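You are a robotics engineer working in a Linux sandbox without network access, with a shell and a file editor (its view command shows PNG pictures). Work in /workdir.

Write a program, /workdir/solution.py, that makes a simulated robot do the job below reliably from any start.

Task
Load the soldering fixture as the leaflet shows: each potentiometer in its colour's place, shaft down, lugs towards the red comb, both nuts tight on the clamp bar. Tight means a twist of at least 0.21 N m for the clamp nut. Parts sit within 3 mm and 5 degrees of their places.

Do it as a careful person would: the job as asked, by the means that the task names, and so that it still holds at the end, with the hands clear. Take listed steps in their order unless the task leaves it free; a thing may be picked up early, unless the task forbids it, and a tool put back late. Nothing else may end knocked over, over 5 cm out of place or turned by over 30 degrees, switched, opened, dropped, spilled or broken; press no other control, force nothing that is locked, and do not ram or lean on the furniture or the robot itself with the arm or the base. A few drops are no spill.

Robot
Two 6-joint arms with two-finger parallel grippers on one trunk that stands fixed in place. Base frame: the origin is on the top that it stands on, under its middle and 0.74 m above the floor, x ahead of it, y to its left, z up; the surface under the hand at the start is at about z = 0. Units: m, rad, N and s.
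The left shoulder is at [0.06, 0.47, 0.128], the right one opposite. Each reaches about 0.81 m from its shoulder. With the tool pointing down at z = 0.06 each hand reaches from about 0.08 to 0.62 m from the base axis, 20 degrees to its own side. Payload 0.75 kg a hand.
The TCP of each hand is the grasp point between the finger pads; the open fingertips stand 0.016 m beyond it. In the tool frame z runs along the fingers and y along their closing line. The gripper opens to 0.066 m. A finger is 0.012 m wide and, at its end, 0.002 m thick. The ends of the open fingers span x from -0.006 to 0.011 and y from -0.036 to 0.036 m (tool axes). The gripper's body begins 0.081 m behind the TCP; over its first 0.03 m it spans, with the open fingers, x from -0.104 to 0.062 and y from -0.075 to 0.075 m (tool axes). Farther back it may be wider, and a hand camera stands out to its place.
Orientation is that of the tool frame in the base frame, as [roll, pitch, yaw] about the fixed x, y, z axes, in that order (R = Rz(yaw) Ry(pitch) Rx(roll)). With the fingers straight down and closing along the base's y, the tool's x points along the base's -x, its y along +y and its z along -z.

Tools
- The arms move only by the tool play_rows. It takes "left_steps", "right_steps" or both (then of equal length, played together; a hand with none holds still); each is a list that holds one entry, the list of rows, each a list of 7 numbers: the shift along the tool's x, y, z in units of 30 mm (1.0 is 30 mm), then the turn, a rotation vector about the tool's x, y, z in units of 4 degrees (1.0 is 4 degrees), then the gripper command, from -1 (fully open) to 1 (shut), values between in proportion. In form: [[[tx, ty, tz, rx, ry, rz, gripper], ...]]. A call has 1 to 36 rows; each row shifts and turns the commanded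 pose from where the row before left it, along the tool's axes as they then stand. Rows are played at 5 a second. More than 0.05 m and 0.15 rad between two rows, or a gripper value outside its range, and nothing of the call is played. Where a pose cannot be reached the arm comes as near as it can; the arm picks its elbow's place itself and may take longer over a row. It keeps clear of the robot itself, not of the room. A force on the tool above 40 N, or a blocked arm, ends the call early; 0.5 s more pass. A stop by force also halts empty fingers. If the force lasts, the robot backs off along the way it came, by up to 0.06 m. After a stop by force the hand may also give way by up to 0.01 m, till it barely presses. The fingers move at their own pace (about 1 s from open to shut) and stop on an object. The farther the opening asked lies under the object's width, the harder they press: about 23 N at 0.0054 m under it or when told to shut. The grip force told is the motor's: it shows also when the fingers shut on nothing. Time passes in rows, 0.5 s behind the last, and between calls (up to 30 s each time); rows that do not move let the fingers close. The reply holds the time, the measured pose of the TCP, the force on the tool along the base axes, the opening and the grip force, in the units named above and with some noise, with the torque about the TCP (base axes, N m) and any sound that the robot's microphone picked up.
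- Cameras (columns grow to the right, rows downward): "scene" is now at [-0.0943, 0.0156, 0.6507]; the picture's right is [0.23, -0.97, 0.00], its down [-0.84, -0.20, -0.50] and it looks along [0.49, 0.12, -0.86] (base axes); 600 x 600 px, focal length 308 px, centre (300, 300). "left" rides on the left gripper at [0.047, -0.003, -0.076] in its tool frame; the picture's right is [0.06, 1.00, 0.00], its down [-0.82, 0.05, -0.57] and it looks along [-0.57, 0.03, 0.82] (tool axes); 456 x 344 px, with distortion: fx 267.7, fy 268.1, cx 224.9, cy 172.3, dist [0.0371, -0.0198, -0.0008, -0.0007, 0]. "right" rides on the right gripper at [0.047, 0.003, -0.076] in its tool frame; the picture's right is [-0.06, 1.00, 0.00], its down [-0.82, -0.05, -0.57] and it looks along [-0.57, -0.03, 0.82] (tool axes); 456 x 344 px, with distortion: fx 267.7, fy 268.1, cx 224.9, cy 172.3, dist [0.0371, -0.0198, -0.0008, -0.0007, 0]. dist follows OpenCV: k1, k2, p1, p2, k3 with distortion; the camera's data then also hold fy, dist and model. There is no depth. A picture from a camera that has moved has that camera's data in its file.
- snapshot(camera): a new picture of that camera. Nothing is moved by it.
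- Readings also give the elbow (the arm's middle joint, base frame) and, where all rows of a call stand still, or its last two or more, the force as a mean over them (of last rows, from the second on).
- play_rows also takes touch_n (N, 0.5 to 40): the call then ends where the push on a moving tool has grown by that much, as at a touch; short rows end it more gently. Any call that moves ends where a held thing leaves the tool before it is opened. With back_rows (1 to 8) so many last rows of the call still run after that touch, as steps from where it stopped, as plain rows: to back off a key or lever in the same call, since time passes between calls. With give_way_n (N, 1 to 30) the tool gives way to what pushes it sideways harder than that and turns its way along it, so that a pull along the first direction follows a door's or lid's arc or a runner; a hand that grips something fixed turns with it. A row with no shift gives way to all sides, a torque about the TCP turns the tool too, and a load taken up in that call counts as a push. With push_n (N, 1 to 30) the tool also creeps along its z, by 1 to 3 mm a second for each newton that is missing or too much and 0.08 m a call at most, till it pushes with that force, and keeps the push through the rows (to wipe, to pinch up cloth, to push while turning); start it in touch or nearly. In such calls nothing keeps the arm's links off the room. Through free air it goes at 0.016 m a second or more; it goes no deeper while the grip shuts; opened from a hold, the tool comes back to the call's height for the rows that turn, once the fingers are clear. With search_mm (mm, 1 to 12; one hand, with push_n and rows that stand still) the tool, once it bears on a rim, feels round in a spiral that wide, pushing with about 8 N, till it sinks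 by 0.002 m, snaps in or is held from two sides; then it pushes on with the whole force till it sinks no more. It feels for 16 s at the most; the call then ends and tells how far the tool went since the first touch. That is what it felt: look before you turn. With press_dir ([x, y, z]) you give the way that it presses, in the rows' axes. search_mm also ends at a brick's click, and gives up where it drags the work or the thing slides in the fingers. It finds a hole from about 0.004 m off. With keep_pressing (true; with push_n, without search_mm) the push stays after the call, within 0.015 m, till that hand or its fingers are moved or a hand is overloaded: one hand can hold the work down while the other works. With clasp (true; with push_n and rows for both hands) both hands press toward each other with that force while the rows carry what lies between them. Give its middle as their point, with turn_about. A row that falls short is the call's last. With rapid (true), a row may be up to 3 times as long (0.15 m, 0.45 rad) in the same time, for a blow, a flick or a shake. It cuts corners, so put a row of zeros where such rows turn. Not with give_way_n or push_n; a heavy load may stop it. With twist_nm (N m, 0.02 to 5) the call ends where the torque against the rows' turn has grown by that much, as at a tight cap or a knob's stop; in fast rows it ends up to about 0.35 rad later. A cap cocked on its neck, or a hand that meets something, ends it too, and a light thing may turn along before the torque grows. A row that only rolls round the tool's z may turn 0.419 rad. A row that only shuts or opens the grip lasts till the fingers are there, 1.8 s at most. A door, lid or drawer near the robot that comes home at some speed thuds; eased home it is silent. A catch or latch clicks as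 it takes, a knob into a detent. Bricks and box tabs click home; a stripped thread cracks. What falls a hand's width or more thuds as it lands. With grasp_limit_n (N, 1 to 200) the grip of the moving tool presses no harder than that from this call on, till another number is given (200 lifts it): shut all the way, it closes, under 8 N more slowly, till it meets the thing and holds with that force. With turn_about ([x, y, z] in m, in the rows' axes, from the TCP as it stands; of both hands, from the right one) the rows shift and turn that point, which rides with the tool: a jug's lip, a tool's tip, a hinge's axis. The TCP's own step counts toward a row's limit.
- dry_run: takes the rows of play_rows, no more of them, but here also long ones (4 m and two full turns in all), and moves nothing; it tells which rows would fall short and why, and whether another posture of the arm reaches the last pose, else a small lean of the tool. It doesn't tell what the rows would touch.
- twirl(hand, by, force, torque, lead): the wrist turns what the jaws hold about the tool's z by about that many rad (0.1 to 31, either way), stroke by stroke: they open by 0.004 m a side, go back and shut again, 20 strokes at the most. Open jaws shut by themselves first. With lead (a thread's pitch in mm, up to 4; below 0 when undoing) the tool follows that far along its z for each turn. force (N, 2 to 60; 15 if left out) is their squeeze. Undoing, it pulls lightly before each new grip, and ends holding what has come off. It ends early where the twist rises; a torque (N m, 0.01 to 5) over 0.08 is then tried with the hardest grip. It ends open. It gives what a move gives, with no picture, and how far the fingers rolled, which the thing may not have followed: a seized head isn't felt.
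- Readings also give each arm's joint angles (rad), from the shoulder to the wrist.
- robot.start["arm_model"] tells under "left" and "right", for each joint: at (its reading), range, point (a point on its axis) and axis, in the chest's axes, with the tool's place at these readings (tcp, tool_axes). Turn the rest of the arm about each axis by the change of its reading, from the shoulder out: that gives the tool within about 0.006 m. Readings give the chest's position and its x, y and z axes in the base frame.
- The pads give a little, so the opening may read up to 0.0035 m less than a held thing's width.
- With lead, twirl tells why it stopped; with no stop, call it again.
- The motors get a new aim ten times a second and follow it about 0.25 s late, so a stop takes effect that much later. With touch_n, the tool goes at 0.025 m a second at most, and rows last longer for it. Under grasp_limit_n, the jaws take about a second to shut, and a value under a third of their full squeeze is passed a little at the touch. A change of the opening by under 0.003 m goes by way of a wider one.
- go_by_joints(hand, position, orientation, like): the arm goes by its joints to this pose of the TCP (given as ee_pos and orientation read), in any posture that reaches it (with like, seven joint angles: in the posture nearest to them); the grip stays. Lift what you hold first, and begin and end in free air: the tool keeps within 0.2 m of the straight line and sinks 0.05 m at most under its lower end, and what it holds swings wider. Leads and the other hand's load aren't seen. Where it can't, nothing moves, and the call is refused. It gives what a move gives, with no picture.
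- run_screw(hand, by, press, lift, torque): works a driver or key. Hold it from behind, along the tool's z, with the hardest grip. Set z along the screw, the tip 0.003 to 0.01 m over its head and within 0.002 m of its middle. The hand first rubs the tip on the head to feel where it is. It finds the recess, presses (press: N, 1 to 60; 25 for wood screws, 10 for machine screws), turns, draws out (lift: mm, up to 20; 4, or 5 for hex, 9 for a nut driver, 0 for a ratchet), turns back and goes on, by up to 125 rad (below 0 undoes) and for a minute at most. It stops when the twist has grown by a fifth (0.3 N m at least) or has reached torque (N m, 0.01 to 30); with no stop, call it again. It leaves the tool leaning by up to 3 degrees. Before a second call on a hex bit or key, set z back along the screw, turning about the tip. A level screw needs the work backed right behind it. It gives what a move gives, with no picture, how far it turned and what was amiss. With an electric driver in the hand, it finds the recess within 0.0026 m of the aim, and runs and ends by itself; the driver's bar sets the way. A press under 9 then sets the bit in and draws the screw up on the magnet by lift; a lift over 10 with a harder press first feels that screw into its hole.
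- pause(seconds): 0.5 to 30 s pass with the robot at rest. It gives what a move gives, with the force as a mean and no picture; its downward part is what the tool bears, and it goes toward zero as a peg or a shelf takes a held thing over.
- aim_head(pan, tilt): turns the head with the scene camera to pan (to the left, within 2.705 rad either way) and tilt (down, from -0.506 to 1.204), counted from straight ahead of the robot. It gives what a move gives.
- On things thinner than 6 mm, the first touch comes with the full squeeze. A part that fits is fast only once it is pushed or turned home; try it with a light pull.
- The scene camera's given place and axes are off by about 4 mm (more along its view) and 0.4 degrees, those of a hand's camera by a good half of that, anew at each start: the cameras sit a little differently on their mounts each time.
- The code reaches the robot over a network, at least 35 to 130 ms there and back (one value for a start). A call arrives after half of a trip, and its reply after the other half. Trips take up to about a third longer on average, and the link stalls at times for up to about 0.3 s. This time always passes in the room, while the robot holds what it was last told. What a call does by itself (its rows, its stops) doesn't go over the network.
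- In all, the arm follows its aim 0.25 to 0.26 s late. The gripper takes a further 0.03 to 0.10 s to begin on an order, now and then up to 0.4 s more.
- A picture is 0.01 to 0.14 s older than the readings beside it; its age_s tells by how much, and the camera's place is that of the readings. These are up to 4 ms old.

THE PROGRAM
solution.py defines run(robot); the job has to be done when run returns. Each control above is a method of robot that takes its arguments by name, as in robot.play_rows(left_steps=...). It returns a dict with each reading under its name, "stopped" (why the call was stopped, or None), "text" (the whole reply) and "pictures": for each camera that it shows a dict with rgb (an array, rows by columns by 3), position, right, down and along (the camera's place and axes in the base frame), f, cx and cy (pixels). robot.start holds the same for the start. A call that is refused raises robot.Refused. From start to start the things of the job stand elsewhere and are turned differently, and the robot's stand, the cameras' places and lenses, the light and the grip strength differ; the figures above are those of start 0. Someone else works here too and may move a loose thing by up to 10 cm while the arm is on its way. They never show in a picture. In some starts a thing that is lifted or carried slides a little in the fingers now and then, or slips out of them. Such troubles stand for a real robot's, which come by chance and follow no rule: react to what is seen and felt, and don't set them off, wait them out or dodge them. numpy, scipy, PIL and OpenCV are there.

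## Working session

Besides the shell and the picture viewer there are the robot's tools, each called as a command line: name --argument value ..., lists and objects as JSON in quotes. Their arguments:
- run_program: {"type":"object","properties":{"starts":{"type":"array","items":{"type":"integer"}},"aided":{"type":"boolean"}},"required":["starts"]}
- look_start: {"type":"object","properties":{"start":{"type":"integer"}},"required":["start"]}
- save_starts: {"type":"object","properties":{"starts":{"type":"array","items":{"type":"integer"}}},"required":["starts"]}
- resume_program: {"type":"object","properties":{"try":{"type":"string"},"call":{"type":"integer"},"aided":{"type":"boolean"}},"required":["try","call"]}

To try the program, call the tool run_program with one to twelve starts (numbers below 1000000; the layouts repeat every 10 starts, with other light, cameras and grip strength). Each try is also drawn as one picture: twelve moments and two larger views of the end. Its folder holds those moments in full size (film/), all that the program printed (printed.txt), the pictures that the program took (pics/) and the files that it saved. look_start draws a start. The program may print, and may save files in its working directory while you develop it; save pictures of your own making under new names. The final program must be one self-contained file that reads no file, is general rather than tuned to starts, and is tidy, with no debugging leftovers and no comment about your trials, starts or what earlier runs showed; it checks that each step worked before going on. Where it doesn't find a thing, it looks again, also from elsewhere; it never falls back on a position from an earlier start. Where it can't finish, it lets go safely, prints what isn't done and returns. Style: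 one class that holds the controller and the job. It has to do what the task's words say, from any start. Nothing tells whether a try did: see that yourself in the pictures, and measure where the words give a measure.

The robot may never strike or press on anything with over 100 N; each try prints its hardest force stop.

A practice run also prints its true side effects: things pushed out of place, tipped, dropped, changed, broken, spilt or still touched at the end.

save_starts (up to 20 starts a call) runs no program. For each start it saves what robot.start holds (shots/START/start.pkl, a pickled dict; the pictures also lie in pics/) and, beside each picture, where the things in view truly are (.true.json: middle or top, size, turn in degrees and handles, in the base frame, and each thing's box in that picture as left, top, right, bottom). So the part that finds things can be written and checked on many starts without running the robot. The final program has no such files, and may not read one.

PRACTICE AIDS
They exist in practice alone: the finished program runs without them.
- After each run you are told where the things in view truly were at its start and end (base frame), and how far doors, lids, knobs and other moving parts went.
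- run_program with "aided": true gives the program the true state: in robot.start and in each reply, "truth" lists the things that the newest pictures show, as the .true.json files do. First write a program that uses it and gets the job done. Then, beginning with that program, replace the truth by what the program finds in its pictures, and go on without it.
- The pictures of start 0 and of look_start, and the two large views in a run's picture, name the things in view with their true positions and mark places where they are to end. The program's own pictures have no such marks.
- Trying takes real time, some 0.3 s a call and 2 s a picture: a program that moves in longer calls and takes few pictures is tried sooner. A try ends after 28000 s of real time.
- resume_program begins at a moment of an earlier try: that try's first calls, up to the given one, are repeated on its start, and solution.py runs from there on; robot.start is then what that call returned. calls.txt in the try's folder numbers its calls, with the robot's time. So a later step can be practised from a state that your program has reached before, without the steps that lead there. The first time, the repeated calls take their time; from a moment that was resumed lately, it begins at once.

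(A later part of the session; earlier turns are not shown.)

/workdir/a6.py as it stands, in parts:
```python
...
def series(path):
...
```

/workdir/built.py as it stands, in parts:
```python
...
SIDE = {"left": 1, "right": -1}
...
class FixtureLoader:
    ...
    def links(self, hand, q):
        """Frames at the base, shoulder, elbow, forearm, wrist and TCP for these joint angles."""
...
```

resume_program --try "006_start0" --call 21

```text
start 0: the program ran to its end; ended at 159 s after 149 calls; force stops 0; side effects: none; picture: runs/007_start0/film.png
truly, at the start (base frame, m): nest bar middle [0.205, -0.105, 0.013], turned -4.0 degrees; clamp bar middle [0.225, -0.197, 0.007], turned 13.0 degrees; lead comb middle [0.294, -0.278, 0.014], turned -177.0 degrees; green potentiometer middle [0.141, 0.342, 0.016], turned 21.0 degrees; green potentiometer middle [0.395, 0.313, 0.016], turned 61.0 degrees; blue potentiometer middle [0.352, 0.523, 0.016], turned 94.0 degrees; green potentiometer middle [0.389, 0.175, 0.016], turned 38.0 degrees; blue potentiometer middle [0.44, 0.332, 0.016], turned -13.0 degrees; blue potentiometer middle [0.343, 0.28, 0.016], turned 44.0 degrees; green potentiometer middle [0.247, 0.542, 0.016], turned 86.0 degrees; blue potentiometer middle [0.157, 0.233, 0.016], turned -151.0 degrees; clamp nut middle [0.138, 0.082, 0.008], turned 68.0 degrees; clamp nut middle [0.377, 0.122, 0.008], turned 94.0 degrees; thumb nut middle [0.403, -0.468, 0.008], turned 90.0 degrees; thumb nut middle [0.338, -0.468, 0.008], turned 90.0 degrees; spacer middle [0.273, -0.468, 0.017], turned 90.0 degrees
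truly, at the end (base frame, m): nest bar middle [0.205, -0.105, 0.013], turned -4.0 degrees; clamp bar middle [0.225, -0.197, 0.007], turned 13.0 degrees; lead comb middle [0.294, -0.278, 0.014], turned -177.0 degrees; green potentiometer middle [0.141, 0.342, 0.016], turned 21.0 degrees; green potentiometer middle [0.395, 0.313, 0.016], turned 61.0 degrees; blue potentiometer middle [0.352, 0.523, 0.016], turned 94.0 degrees; blue potentiometer middle [0.44, 0.332, 0.016], turned -13.0 degrees; blue potentiometer middle [0.343, 0.28, 0.016], turned 44.0 degrees; green potentiometer middle [0.247, 0.542, 0.016], turned 86.0 degrees; blue potentiometer middle [0.157, 0.233, 0.016], turned -151.0 degrees; clamp nut middle [0.138, 0.082, 0.008], turned 68.0 degrees; clamp nut middle [0.377, 0.122, 0.008], turned 94.0 degrees; dimmer board middle [0.308, -0.365, 0.029], turned 0.0 degrees; spacer middle [0.273, -0.468, 0.017], turned 90.0 degrees; thumb nut middle [0.338, -0.468, 0.008], turned 90.0 degrees; thumb nut middle [0.403, -0.468, 0.008], turned 90.0 degrees
 10.57  6.38 11.45]
joints all 8 125.2 [12. 48. 24. 12. 12. 12.] [ 8.21 49.99 25.6  11.65  7.51 13.63]
joints all 9 126.0 [13.5 54.  27.  13.5 13.5 13.5] [10.13 56.05 27.32 12.55  9.53 15.29]
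joints all 10 126.7 [15. 60. 30. 15. 15. 15.] [12.51 61.47 31.03 13.54 11.28 14.12]
joints all 11 127.5 [16.5 66.  33.  16.5 16.5 16.5] [12.28 67.44 32.98 15.1  12.65 13.62]
joints all 12 128.2 [18. 72. 36. 18. 18. 18.] [15.03 73.86 35.53 16.72 14.61 17.51]
joints all 11 129.0 [16.5 66.  33.  16.5 16.5 16.5] [15.08 74.35 37.44 16.43 14.6  17.47]
joints all 10 129.7 [15. 60. 30. 15. 15. 15.] [15.45 74.45 37.28 16.17 14.57 16.67]
joints all 9 130.5 [13.5 54.  27.  13.5 13.5 13.5] [15.14 74.57 36.82 16.46 14.77 17.5 ]
joints all 8 131.2 [12. 48. 24. 12. 12. 12.] [13.61 73.83 32.09 13.87 14.53 16.12]
joints all 7 132.0 [10.5 42.  21.  10.5 10.5 10.5] [12.16 74.28 31.52 12.77 12.07 13.52]
joints all 6 132.8 [ 9. 36. 18.  9.  9.  9.] [11.55 73.21 30.86 11.87  9.17 13.38]
joints all 5 133.5 [ 7.5 30.  15.   7.5  7.5  7.5] [ 8.15 70.44 23.43 11.8  10.53 10.52]
joints all 4 134.3 [ 6. 24. 12.  6.  6.  6.] [ 6.59 58.36 23.65 10.36  6.8  10.24]
joints all 3 135.0 [ 4.5 18.   9.   4.5  4.5  4.5] [ 3.99 54.2  21.56 10.42  6.03  7.11]
joints all 2 135.8 [ 3. 12.  6.  3.  3.  3.] [ 3.95 45.84 17.34  4.42  3.68  6.8 ]
joints all 1 136.5 [1.5 6.  3.  1.5 1.5 1.5] [ 3.61 43.48 14.19  4.19  3.21  6.77]
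joints all 0 137.3 [0. 0. 0. 0. 0. 0.] [ 1.34 34.   12.12  3.5   0.59  3.91]
step 138.0 [-2.47  0.31  2.21 -1.27 -4.6   0.03]
  still 138.8 [-2.63  1.13  3.84 -0.81 -5.33 -0.13]
  still 139.5 [-2.41  1.16  4.46 -0.72 -5.39 -0.04]
  still 140.3 [-2.26  1.72  4.45 -0.73 -4.79 -0.48]
  pause 142.8 [-1.96  2.54  5.53 -0.68 -4.24 -0.88]
step 143.6 [ 2.57 39.82 15.5   6.29  0.1   3.35]
  still 144.3 [ 1.33 37.35 15.16  5.33  0.24  1.8 ]
  still 145.1 [ 1.15 37.72 13.84  0.57  0.24  2.  ]
  still 145.8 [ 1.1  36.57 14.32  0.86 -1.3   1.93]
  pause 148.3 [ 1.11 35.94 11.96  0.62 -0.7   1.99]
step 149.1 [ 2.91 -0.3  -4.61 -0.86 -0.14  2.85]
  still 149.8 [ 4.25  1.1  -2.62 -1.12  0.12  4.46]
  still 150.6 [ 4.47  1.1  -1.62 -1.03 -0.35  4.54]
  still 151.3 [ 4.37  1.57 -1.51 -0.54  0.06  4.44]
  pause 153.8 [ 4.25  2.82 -0.96  0.37  1.63  4.29]
step 154.6 [ 8.26 31.51 18.53  0.84  5.4   9.1 ]
  still 155.3 [ 7.32 28.78 18.51  0.43  3.77  7.64]
  still 156.1 [ 7.61 28.93 17.29 -0.14  4.49  8.84]
  still 156.8 [ 7.26 28.85 17.06 -0.38  4.18  8.17]
  pause 159.4 [ 6.89 27.84 15.08 -0.22  4.31  7.99]
```

```bash
cd /workdir && cat runs/007_start0/printed.txt | head -135
```

```text
[21 0s]   route left 0.018 2 [270. 120. 160.] [-1.02  0.2   1.54  0.04  1.44  0.55] 0.0
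[22 42s]   glide l 13  dq [  4.82 -14.69  15.26  -1.05   1.34   6.43] miss mm [-0.94  4.82  1.49] F [2.1, -3.6, 0.8]
rows 5 1 42.2 [0.  0.  0.  0.  0.  1.5] [-0.12 33.85  2.64  0.57 -3.33 -0.49]
rows 5 2 43.0 [0. 0. 0. 0. 0. 3.] [ 0.09 33.56  3.05  0.65 -3.14 -0.39]
rows 5 3 43.7 [0.  0.  0.  0.  0.  4.5] [ 0.19 32.74  4.14  0.7  -3.98 -0.35]
rows 5 4 44.5 [0. 0. 0. 0. 0. 6.] [ 0.71 32.26  5.15 -0.85 -4.31  5.  ]
rows 5 5 45.2 [0.  0.  0.  0.  0.  7.5] [ 0.39 31.87  5.38 -0.5  -4.03  4.82]
rows 5 6 45.9 [0. 0. 0. 0. 0. 9.] [ 0.63 31.71  5.61 -1.09 -3.71  7.98]
rows 5 7 46.7 [ 0.   0.   0.   0.   0.  10.5] [ 0.99 31.09  6.05 -1.43 -3.87  8.18]
rows 5 8 47.4 [ 0.  0.  0.  0.  0. 12.] [ 0.99 31.09  6.05 -1.43 -3.87  8.18]
rows 5 9 48.2 [ 0.   0.   0.   0.   0.  13.5] [ 0.44 30.71  6.28 -0.49 -3.59 15.84]
rows 5 10 48.9 [ 0.  0.  0.  0.  0. 15.] [ 0.44 30.55  6.17 -0.48 -3.46 15.85]
rows 5 9 49.7 [ 0.   0.   0.   0.   0.  13.5] [ 0.54 29.79  5.92 -0.44 -2.88 15.91]
rows 5 8 50.4 [ 0.  0.  0.  0.  0. 12.] [ 0.54 29.64  5.81 -0.43 -2.76 15.91]
rows 5 7 51.2 [ 0.   0.   0.   0.   0.  10.5] [ 0.92 28.82  6.07 -1.09 -3.9  16.15]
rows 5 6 51.9 [0. 0. 0. 0. 0. 9.] [ 0.94 28.24  6.39 -1.11  0.26 10.67]
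rows 5 5 52.7 [0.  0.  0.  0.  0.  7.5] [ 1.1  28.47  5.7  -1.38  1.25  9.78]
rows 5 4 53.4 [0. 0. 0. 0. 0. 6.] [ 1.1  28.32  5.59 -1.38  1.37  9.79]
rows 5 3 54.2 [0.  0.  0.  0.  0.  4.5] [ 1.1  28.01  5.36 -1.38  1.61  9.79]
rows 5 2 54.9 [0. 0. 0. 0. 0. 3.] [ 0.99 28.    5.04 -1.42  1.63  9.75]
rows 5 1 55.7 [0.  0.  0.  0.  0.  1.5] [ 0.89 28.15  5.44 -0.9   0.59  7.16]
rows 5 0 56.4 [0. 0. 0. 0. 0. 0.] [ 1.12 27.44  6.4  -1.03 -0.29  4.27]
rows 2 1 57.2 [0. 0. 3. 0. 0. 0.] [ 1.25 27.65  7.05 -1.25 -2.81  4.34]
rows 2 2 57.9 [0. 0. 6. 0. 0. 0.] [ 1.46 27.16  8.1  -1.16 -3.3   4.43]
rows 2 3 58.7 [0. 0. 9. 0. 0. 0.] [ 1.11 27.09 10.21 -1.05 -3.37  4.22]
rows 2 4 59.4 [ 0.  0. 12.  0.  0.  0.] [ 1.24 27.17 14.04 -1.6  -3.53  4.26]
rows 2 5 60.2 [ 0.  0. 15.  0.  0.  0.] [ 1.18 27.09 14.48 -1.63 -3.49  4.23]
rows 2 6 60.9 [ 0.  0. 18.  0.  0.  0.] [ 1.41 25.87 17.77  0.76 -1.5   4.16]
rows 2 7 61.7 [ 0.  0. 21.  0.  0.  0.] [ 1.47 25.91 19.85  0.65 -1.2   4.66]
rows 2 8 62.4 [ 0.  0. 24.  0.  0.  0.] [ 1.07 25.24 25.63  1.28 -1.4   4.33]
rows 2 9 63.1 [ 0.  0. 27.  0.  0.  0.] [ 0.39 25.28 29.83  1.38 -1.24  4.4 ]
rows 2 10 63.9 [ 0.  0. 30.  0.  0.  0.] [ 0.89 24.78 34.33  1.01 -2.24  4.6 ]
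rows 2 9 64.7 [ 0.  0. 27.  0.  0.  0.] [ 0.58 24.68 34.25  1.14 -0.05  3.93]
rows 2 8 65.4 [ 0.  0. 24.  0.  0.  0.] [ 1.02 24.97 29.09  1.35  4.73  4.23]
rows 2 7 66.1 [ 0.  0. 21.  0.  0.  0.] [ 0.81 24.79 28.35  1.27  4.92  4.14]
rows 2 6 66.9 [ 0.  0. 18.  0.  0.  0.] [ 0.95 24.75 21.28  0.6   4.71  4.89]
rows 2 5 67.6 [ 0.  0. 15.  0.  0.  0.] [ 1.08 24.5  21.15  0.7   1.63  4.96]
rows 2 4 68.4 [ 0.  0. 12.  0.  0.  0.] [ 0.43 24.49 19.82  0.43  2.52  4.68]
rows 2 3 69.1 [0. 0. 9. 0. 0. 0.] [ 0.37 23.94 19.82  0.29  1.92  4.67]
rows 2 2 69.9 [0. 0. 6. 0. 0. 0.] [ 0.96 25.17 16.73  0.54  2.74  4.98]
rows 2 1 70.6 [0. 0. 3. 0. 0. 0.] [ 1.37 24.01 14.12 -0.74  3.23  4.32]
rows 2 0 71.4 [0. 0. 0. 0. 0. 0.] [ 0.55 24.2  10.33 -0.86  3.24  4.48]
rows all 1 72.1 [1.5 6.  3.  1.5 1.5 1.5] [ 0.62 23.8  10.15 -0.84  2.65  4.52]
rows all 2 72.9 [ 3. 12.  6.  3.  3.  3.] [ 1.02 23.69 11.61  0.43 -1.57  4.11]
rows all 3 73.6 [ 4.5 18.   9.   4.5  4.5  4.5] [ 0.77 23.88 13.28  4.    3.33  4.75]
rows all 4 74.4 [ 6. 24. 12.  6.  6.  6.] [ 4.68 29.98 13.27  3.65  3.67  9.62]
rows all 5 75.1 [ 7.5 30.  15.   7.5  7.5  7.5] [ 4.58 32.34 16.71  4.21  4.13 10.42]
rows all 6 75.8 [ 9. 36. 18.  9.  9.  9.] [ 6.51 40.35 18.38  4.25  5.48  8.18]
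rows all 7 76.6 [10.5 42.  21.  10.5 10.5 10.5] [ 8.49 46.6  18.95  7.21  6.97 10.82]
rows all 8 77.3 [12. 48. 24. 12. 12. 12.] [ 8.94 46.83 29.9   7.8   7.15 11.22]
rows all 9 78.1 [13.5 54.  27.  13.5 13.5 13.5] [11.5  53.2  31.17 10.39  7.76 14.09]
rows all 10 78.8 [15. 60. 30. 15. 15. 15.] [11.88 59.49 33.37 11.77  8.93 13.92]
rows all 11 79.6 [16.5 66.  33.  16.5 16.5 16.5] [13.93 66.33 38.54 14.39 10.67 16.85]
rows all 12 80.3 [18. 72. 36. 18. 18. 18.] [14.6  72.54 39.49 16.09 12.56 18.26]
rows all 11 81.1 [16.5 66.  33.  16.5 16.5 16.5] [14.89 73.87 39.56 15.44 14.22 19.37]
rows all 10 81.8 [15. 60. 30. 15. 15. 15.] [15.11 73.83 39.54 14.37 14.06 11.6 ]
rows all 9 82.6 [13.5 54.  27.  13.5 13.5 13.5] [14.88 73.88 39.32 13.04 12.57 11.58]
rows all 8 83.3 [12. 48. 24. 12. 12. 12.] [14.56 74.11 37.56  9.05 11.35 11.28]
rows all 7 84.1 [10.5 42.  21.  10.5 10.5 10.5] [14.78 73.57 31.07  9.15 10.61 11.67]
rows all 6 84.8 [ 9. 36. 18.  9.  9.  9.] [13.52 73.37 26.59  9.3  10.61 10.68]
rows all 5 85.5 [ 7.5 30.  15.   7.5  7.5  7.5] [13.11 68.6  23.55  9.38 11.31  8.71]
rows all 4 86.3 [ 6. 24. 12.  6.  6.  6.] [10.5  62.31 22.23  9.53 10.58  6.65]
rows all 3 87.0 [ 4.5 18.   9.   4.5  4.5  4.5] [ 8.65 51.3  21.73  7.01  6.97  4.24]
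rows all 2 87.8 [ 3. 12.  6.  3.  3.  3.] [ 7.96 48.65 17.83  6.28  6.7   3.6 ]
rows all 1 88.5 [1.5 6.  3.  1.5 1.5 1.5] [ 6.14 38.12 17.19  5.37  3.3   1.52]
rows all 0 89.3 [0. 0. 0. 0. 0. 0.] [ 5.38 38.26  7.69 -0.48  4.18  1.68]
joints 5 1 90.0 [0.  0.  0.  0.  0.  1.5] [ 1.95 37.41  7.41  0.89  3.38  1.4 ]
joints 5 2 90.8 [0. 0. 0. 0. 0. 3.] [ 1.51 37.06  7.17  0.87  3.04  1.2 ]
joints 5 3 91.5 [0.  0.  0.  0.  0.  4.5] [ 1.51 36.28  7.19  0.87  3.02  1.21]
joints 5 4 92.3 [0. 0. 0. 0. 0. 6.] [ 1.07 35.82  6.16  0.68  4.22  1.02]
joints 5 5 93.0 [0.  0.  0.  0.  0.  7.5] [ 0.96 35.65  5.73  0.64  4.37  0.98]
joints 5 6 93.8 [0. 0. 0. 0. 0. 9.] [ 1.   34.96  5.93  0.55  3.87  1.02]
joints 5 7 94.5 [ 0.   0.   0.   0.   0.  10.5] [ 0.59 34.86  5.67 -1.43  3.56  8.93]
joints 5 8 95.2 [ 0.  0.  0.  0.  0. 12.] [ 1.24 34.14  5.98 -1.16  3.77  9.24]
joints 5 9 96.0 [ 0.   0.   0.   0.   0.  13.5] [ 1.59 33.78  5.73 -1.72  3.3   8.97]
joints 5 10 96.8 [ 0.  0.  0.  0.  0. 15.] [ 1.18 32.1   5.59  0.7  -1.77 12.14]
joints 5 9 97.5 [ 0.   0.   0.   0.   0.  13.5] [ 1.07 31.29  6.28  0.94 -3.   12.06]
joints 5 8 98.2 [ 0.  0.  0.  0.  0. 12.] [ 0.91 31.19  6.41  0.87 -2.93 11.98]
joints 5 7 99.0 [ 0.   0.   0.   0.   0.  10.5] [ 1.01 30.89  6.5   0.92 -2.71 12.04]
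joints 5 6 99.7 [0. 0. 0. 0. 0. 9.] [ 1.01 30.42  6.74  0.91 -2.97 12.04]
joints 5 5 100.5 [0.  0.  0.  0.  0.  7.5] [ 1.12 30.12  6.83  0.96 -2.75 12.09]
joints 5 4 101.2 [0. 0. 0. 0. 0. 6.] [ 1.33 29.87  6.84  0.07 -2.57 12.26]
joints 5 3 102.0 [0.  0.  0.  0.  0.  4.5] [ 1.08 30.2   6.68 -0.44 -2.17  8.17]
joints 5 2 102.7 [0. 0. 0. 0. 0. 3.] [ 1.2  29.85  6.45 -0.62 -2.66  7.24]
joints 5 1 103.5 [0.  0.  0.  0.  0.  1.5] [ 1.2  29.69  6.34 -0.62 -2.54  7.25]
joints 5 0 104.2 [0. 0. 0. 0. 0. 0.] [ 1.2  29.07  6.46 -0.62 -2.67  7.26]
joints 2 1 105.0 [0. 0. 3. 0. 0. 0.] [ 1.4  28.62  6.76 -0.53 -2.36  7.36]
joints 2 2 105.7 [0. 0. 6. 0. 0. 0.] [ 1.67 28.29  7.23 -0.91 -2.   -0.48]
joints 2 3 106.5 [0. 0. 9. 0. 0. 0.] [ 1.71 28.28  9.37 -1.21 -2.06 -0.47]
joints 2 4 107.2 [ 0.  0. 12.  0.  0.  0.] [ 1.94 27.8  13.58 -0.91 -1.52 -0.43]
joints 2 5 107.9 [ 0.  0. 15.  0.  0.  0.] [ 1.86 27.36 15.91 -0.69 -1.72 -0.51]
joints 2 6 108.7 [ 0.  0. 18.  0.  0.  0.] [ 0.73 26.84 21.19 -0.17 -3.48 -0.19]
joints 2 7 109.4 [ 0.  0. 21.  0.  0.  0.] [ 0.78 27.08 23.93 -0.83 -3.31 -0.17]
joints 2 8 110.2 [ 0.  0. 24.  0.  0.  0.] [ 1.3  26.42 26.68 -0.92 -3.31  0.06]
joints 2 9 110.9 [ 0.  0. 27.  0.  0.  0.] [ 1.01 26.14 28.53 -0.52 -3.22 -0.15]
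joints 2 10 111.7 [ 0.  0. 30.  0.  0.  0.] [ 0.97 26.37 30.91  1.2   0.91 -1.83]
joints 2 9 112.4 [ 0.  0. 27.  0.  0.  0.] [ 0.9  26.36 30.7   1.28  3.04 -1.88]
joints 2 8 113.2 [ 0.  0. 24.  0.  0.  0.] [ 0.87 26.58 30.28  0.93  2.11 -1.36]
joints 2 7 113.9 [ 0.  0. 21.  0.  0.  0.] [ 1.08 25.97 30.38  0.49  1.79 -1.21]
joints 2 6 114.7 [ 0.  0. 18.  0.  0.  0.] [ 1.14 25.68 26.53  0.24  2.92 -1.59]
joints 2 5 115.4 [ 0.  0. 15.  0.  0.  0.] [ 1.32 25.8  24.29  0.07  3.36 -1.45]
joints 2 4 116.2 [ 0.  0. 12.  0.  0.  0.] [ 0.33 25.31 22.49 -0.04  3.79 -1.9 ]
joints 2 3 116.9 [0. 0. 9. 0. 0. 0.] [ 0.8  25.43 19.88 -0.22  3.76 -1.61]
joints 2 2 117.7 [0. 0. 6. 0. 0. 0.] [ 0.73 24.86 14.76 -0.36  4.95 -1.54]
joints 2 1 118.4 [0. 0. 3. 0. 0. 0.] [ 0.75 25.12 11.95 -0.88  5.73 -1.45]
joints 2 0 119.1 [0. 0. 0. 0. 0. 0.] [ 0.7  24.46 12.03 -0.02  0.87 -3.53]
joints all 1 119.9 [1.5 6.  3.  1.5 1.5 1.5] [ 0.7  24.51 11.52  0.03 -0.24  3.47]
joints all 2 120.7 [ 3. 12.  6.  3.  3.  3.] [ 0.5  24.62 11.46  2.29 -0.03  3.23]
joints all 3 121.4 [ 4.5 18.   9.   4.5  4.5  4.5] [ 1.11 23.93 11.94  5.96  4.27  4.83]
joints all 4 122.2 [ 6. 24. 12.  6.  6.  6.] [ 2.41 26.63 12.48  5.11  5.04  6.48]
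joints all 5 122.9 [ 7.5 30.  15.   7.5  7.5  7.5] [ 4.23 32.05 16.53  6.64  5.09  8.11]
joints all 6 123.7 [ 9. 36. 18.  9.  9.  9.] [ 5.61 37.93 17.64  8.44  6.51 10.54]
joints all 7 124.4 [10.5 42.  21.  10.5 10.5 10.5] [ 7.17 43.98 21.69 10.57  6.38 11.45]
joints all 8 125.2 [12. 48. 24. 12. 12. 12.] [ 8.21 49.99 25.6  11.65  7.51 13.63]
joints all 9 126.0 [13.5 54.  27.  13.5 13.5 13.5] [10.13 56.05 27.32 12.55  9.53 15.29]
joints all 10 126.7 [15. 60. 30. 15. 15. 15.] [12.51 61.47 31.03 13.54 11.28 14.12]
joints all 11 127.5 [16.5 66.  33.  16.5 16.5 16.5] [12.28 67.44 32.98 15.1  12.65 13.62]
joints all 12 128.2 [18. 72. 36. 18. 18. 18.] [15.03 73.86 35.53 16.72 14.61 17.51]
joints all 11 129.0 [16.5 66.  33.  16.5 16.5 16.5] [15.08 74.35 37.44 16.43 14.6  17.47]
joints all 10 129.7 [15. 60. 30. 15. 15. 15.] [15.45 74.45 37.28 16.17 14.57 16.67]
joints all 9 130.5 [13.5 54.  27.  13.5 13.5 13.5] [15.14 74.57 36.82 16.46 14.77 17.5 ]
joints all 8 131.2 [12. 48. 24. 12. 12. 12.] [13.61 73.83 32.09 13.87 14.53 16.12]
joints all 7 132.0 [10.5 42.  21.  10.5 10.5 10.5] [12.16 74.28 31.52 12.77 12.07 13.52]
joints all 6 132.8 [ 9. 36. 18.  9.  9.  9.] [11.55 73.21 30.86 11.87  9.17 13.38]
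joints all 5 133.5 [ 7.5 30.  15.   7.5  7.5  7.5] [ 8.15 70.44 23.43 11.8  10.53 10.52]
joints all 4 134.3 [ 6. 24. 12.  6.  6.  6.] [ 6.59 58.36 23.65 10.36  6.8  10.24]
joints all 3 135.0 [ 4.5 18.   9.   4.5  4.5  4.5] [ 3.99 54.2  21.56 10.42  6.03  7.11]
joints all 2 135.8 [ 3. 12.  6.  3.  3.  3.] [ 3.95 45.84 17.34  4.42  3.68  6.8 ]
joints all 1 136.5 [1.5 6.  3.  1.5 1.5 1.5] [ 3.61 43.48 14.19  4.19  3.21  6.77]
joints all 0 137.3 [0. 0. 0. 0. 0. 0.] [ 1.34 34.   12.12  3.5   0.59  3.91]
step 138.0 [-2.47  0.31  2.21 -1.27 -4.6   0.03]
  still 138.8 [-2.63  1.13  3.84 -0.81 -5.33 -0.13]
  still 139.5 [-2.41  1.16  4.46 -0.72 -5.39 -0.04]
  still 140.3 [-2.26  1.72  4.45 -0.73 -4.79 -0.48]
  pause 142.8 [-1.96  2.54  5.53 -0.68 -4.24 -0.88]
```

```bash
cd /workdir && ls runs/*/log.pkl && cat > a10.py <<'EOF'
from a6 import *
np.set_printoptions(formatter={'float':lambda v:f'{v:7.2f}'})
rows=[[] for _ in range(6)]
for path in sys.argv[1:]:
    L,out=series(path)
    for h in SIDE:
        hist=[];pq=None
        for c,A,q,F,t in out[h]:
            hist+=A
            if len(hist)>3 and abs(F[2])<5 and pq is not None:
                H=np.array(hist)
                _,sh,el,_,wr,tcp=L.links(h,np.r_[0,q[1:]])
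                lev=np.dot((0.3,0.45,0.25),[l[0,3]-sh[0,3] for l in (el,wr,tcp)]);lev2=np.dot((0.6,0.4),[l[0,3]-el[0,3] for l in (wr,tcp)]);lev3=tcp[0,3]-wr[0,3]
                for j in range(6):
                    d=np.diff(H[:,j]);d=d[np.abs(d)>1e-5]
                    if not len(d) or abs(H[-1,j]-H[-1-len(A),j])<1e-3 if len(H)>len(A) else True: continue
                    s=np.sign(d[-1]);k=len(d)
                    while k and np.sign(d[k-1])==s:k-=1
                    if abs(d[k:].sum())>(0.012,0.05,0.025,0.012,0.015,0.012)[j] and abs(q[j]-pq[j])>0.002: rows[j].append((s,(q[j]-H[-1,j])*1e3,lev,lev2,lev3,min(abs(H[-1,j]-H[-2,j]),.05)*1e3,h=='left'))
            pq=q
for j in range(6):
    R=np.array(rows[j],float)
    for s in (1,-1):
        r=R[R[:,0]==s];lv={1:2,2:3,4:4}.get(j,2)
        X=np.c_[np.ones(len(r)),r[:,lv]-r[:,lv].mean(),r[:,5]-r[:,5].mean(),r[:,6]-r[:,6].mean()];k=np.linalg.lstsq(X,r[:,1],rcond=None)[0]
        print(j,s,len(r),'mean,lever,speed,left',k,'meanlev %.3f speed %.1f'%(r[:,lv].mean(),r[:,5].mean()),'sd %.1f -> %.1f'%(r[:,1].std(),(r[:,1]-X@k).std()))
EOF
python a10.py runs/006_start0/log.pkl runs/007_start0/log.pkl
```

```text
runs/003_start0/log.pkl
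runs/004_start0/log.pkl
runs/005_start0/log.pkl
runs/006_start0/log.pkl
runs/007_start0/log.pkl
0 1 16 mean,lever,speed,left [  -2.24   16.57   -0.00   -0.27] meanlev 0.283 speed 16.1 sd 4.5 -> 4.4
0 -1 16 mean,lever,speed,left [   2.86   -5.91    0.12    0.93] meanlev 0.314 speed 14.8 sd 3.3 -> 2.9
1 1 33 mean,lever,speed,left [   5.60   57.69   -0.06    0.09] meanlev 0.358 speed 10.2 sd 5.8 -> 3.3
1 -1 23 mean,lever,speed,left [  35.97  107.42   -0.04   -1.79] meanlev 0.295 speed 10.3 sd 10.6 -> 3.6
2 1 27 mean,lever,speed,left [  -5.43   -8.79   -0.11    0.24] meanlev 0.284 speed 8.5 sd 5.6 -> 5.5
2 -1 35 mean,lever,speed,left [  10.15  -40.75    0.11   -5.83] meanlev 0.292 speed 9.1 sd 7.2 -> 6.6
3 1 9 mean,lever,speed,left [  -2.48    0.01   -0.08    2.25] meanlev 0.303 speed 8.8 sd 2.1 -> 1.6
3 -1 13 mean,lever,speed,left [   2.43   10.91    0.45    2.63] meanlev 0.316 speed 6.7 sd 5.8 -> 4.9
4 1 29 mean,lever,speed,left [  -2.61   29.24   -0.14    5.13] meanlev 0.000 speed 9.2 sd 5.2 -> 4.1
4 -1 37 mean,lever,speed,left [   7.33   37.81    0.10   -2.47] meanlev 0.012 speed 11.3 sd 5.1 -> 4.7
5 1 23 mean,lever,speed,left [  -0.92   -5.69   -0.16    1.42] meanlev 0.317 speed 12.1 sd 6.2 -> 5.9
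5 -1 20 mean,lever,speed,left [   2.83    0.06    0.13   -0.12] meanlev 0.320 speed 14.1 sd 3.4 -> 2.9
```

```bash
cd /workdir && python - <<'EOF'
import cv2,numpy as np
ims=[cv2.imread(f'runs/006_start0/{n}.jpg') for n in ('f034_right','f034_left','f019_left','f044_left')]
cv2.imwrite('tmp/a.png',np.vstack([np.hstack(ims[:2]),np.hstack(ims[2:])]))
EOF
```

```text
(no output)
```

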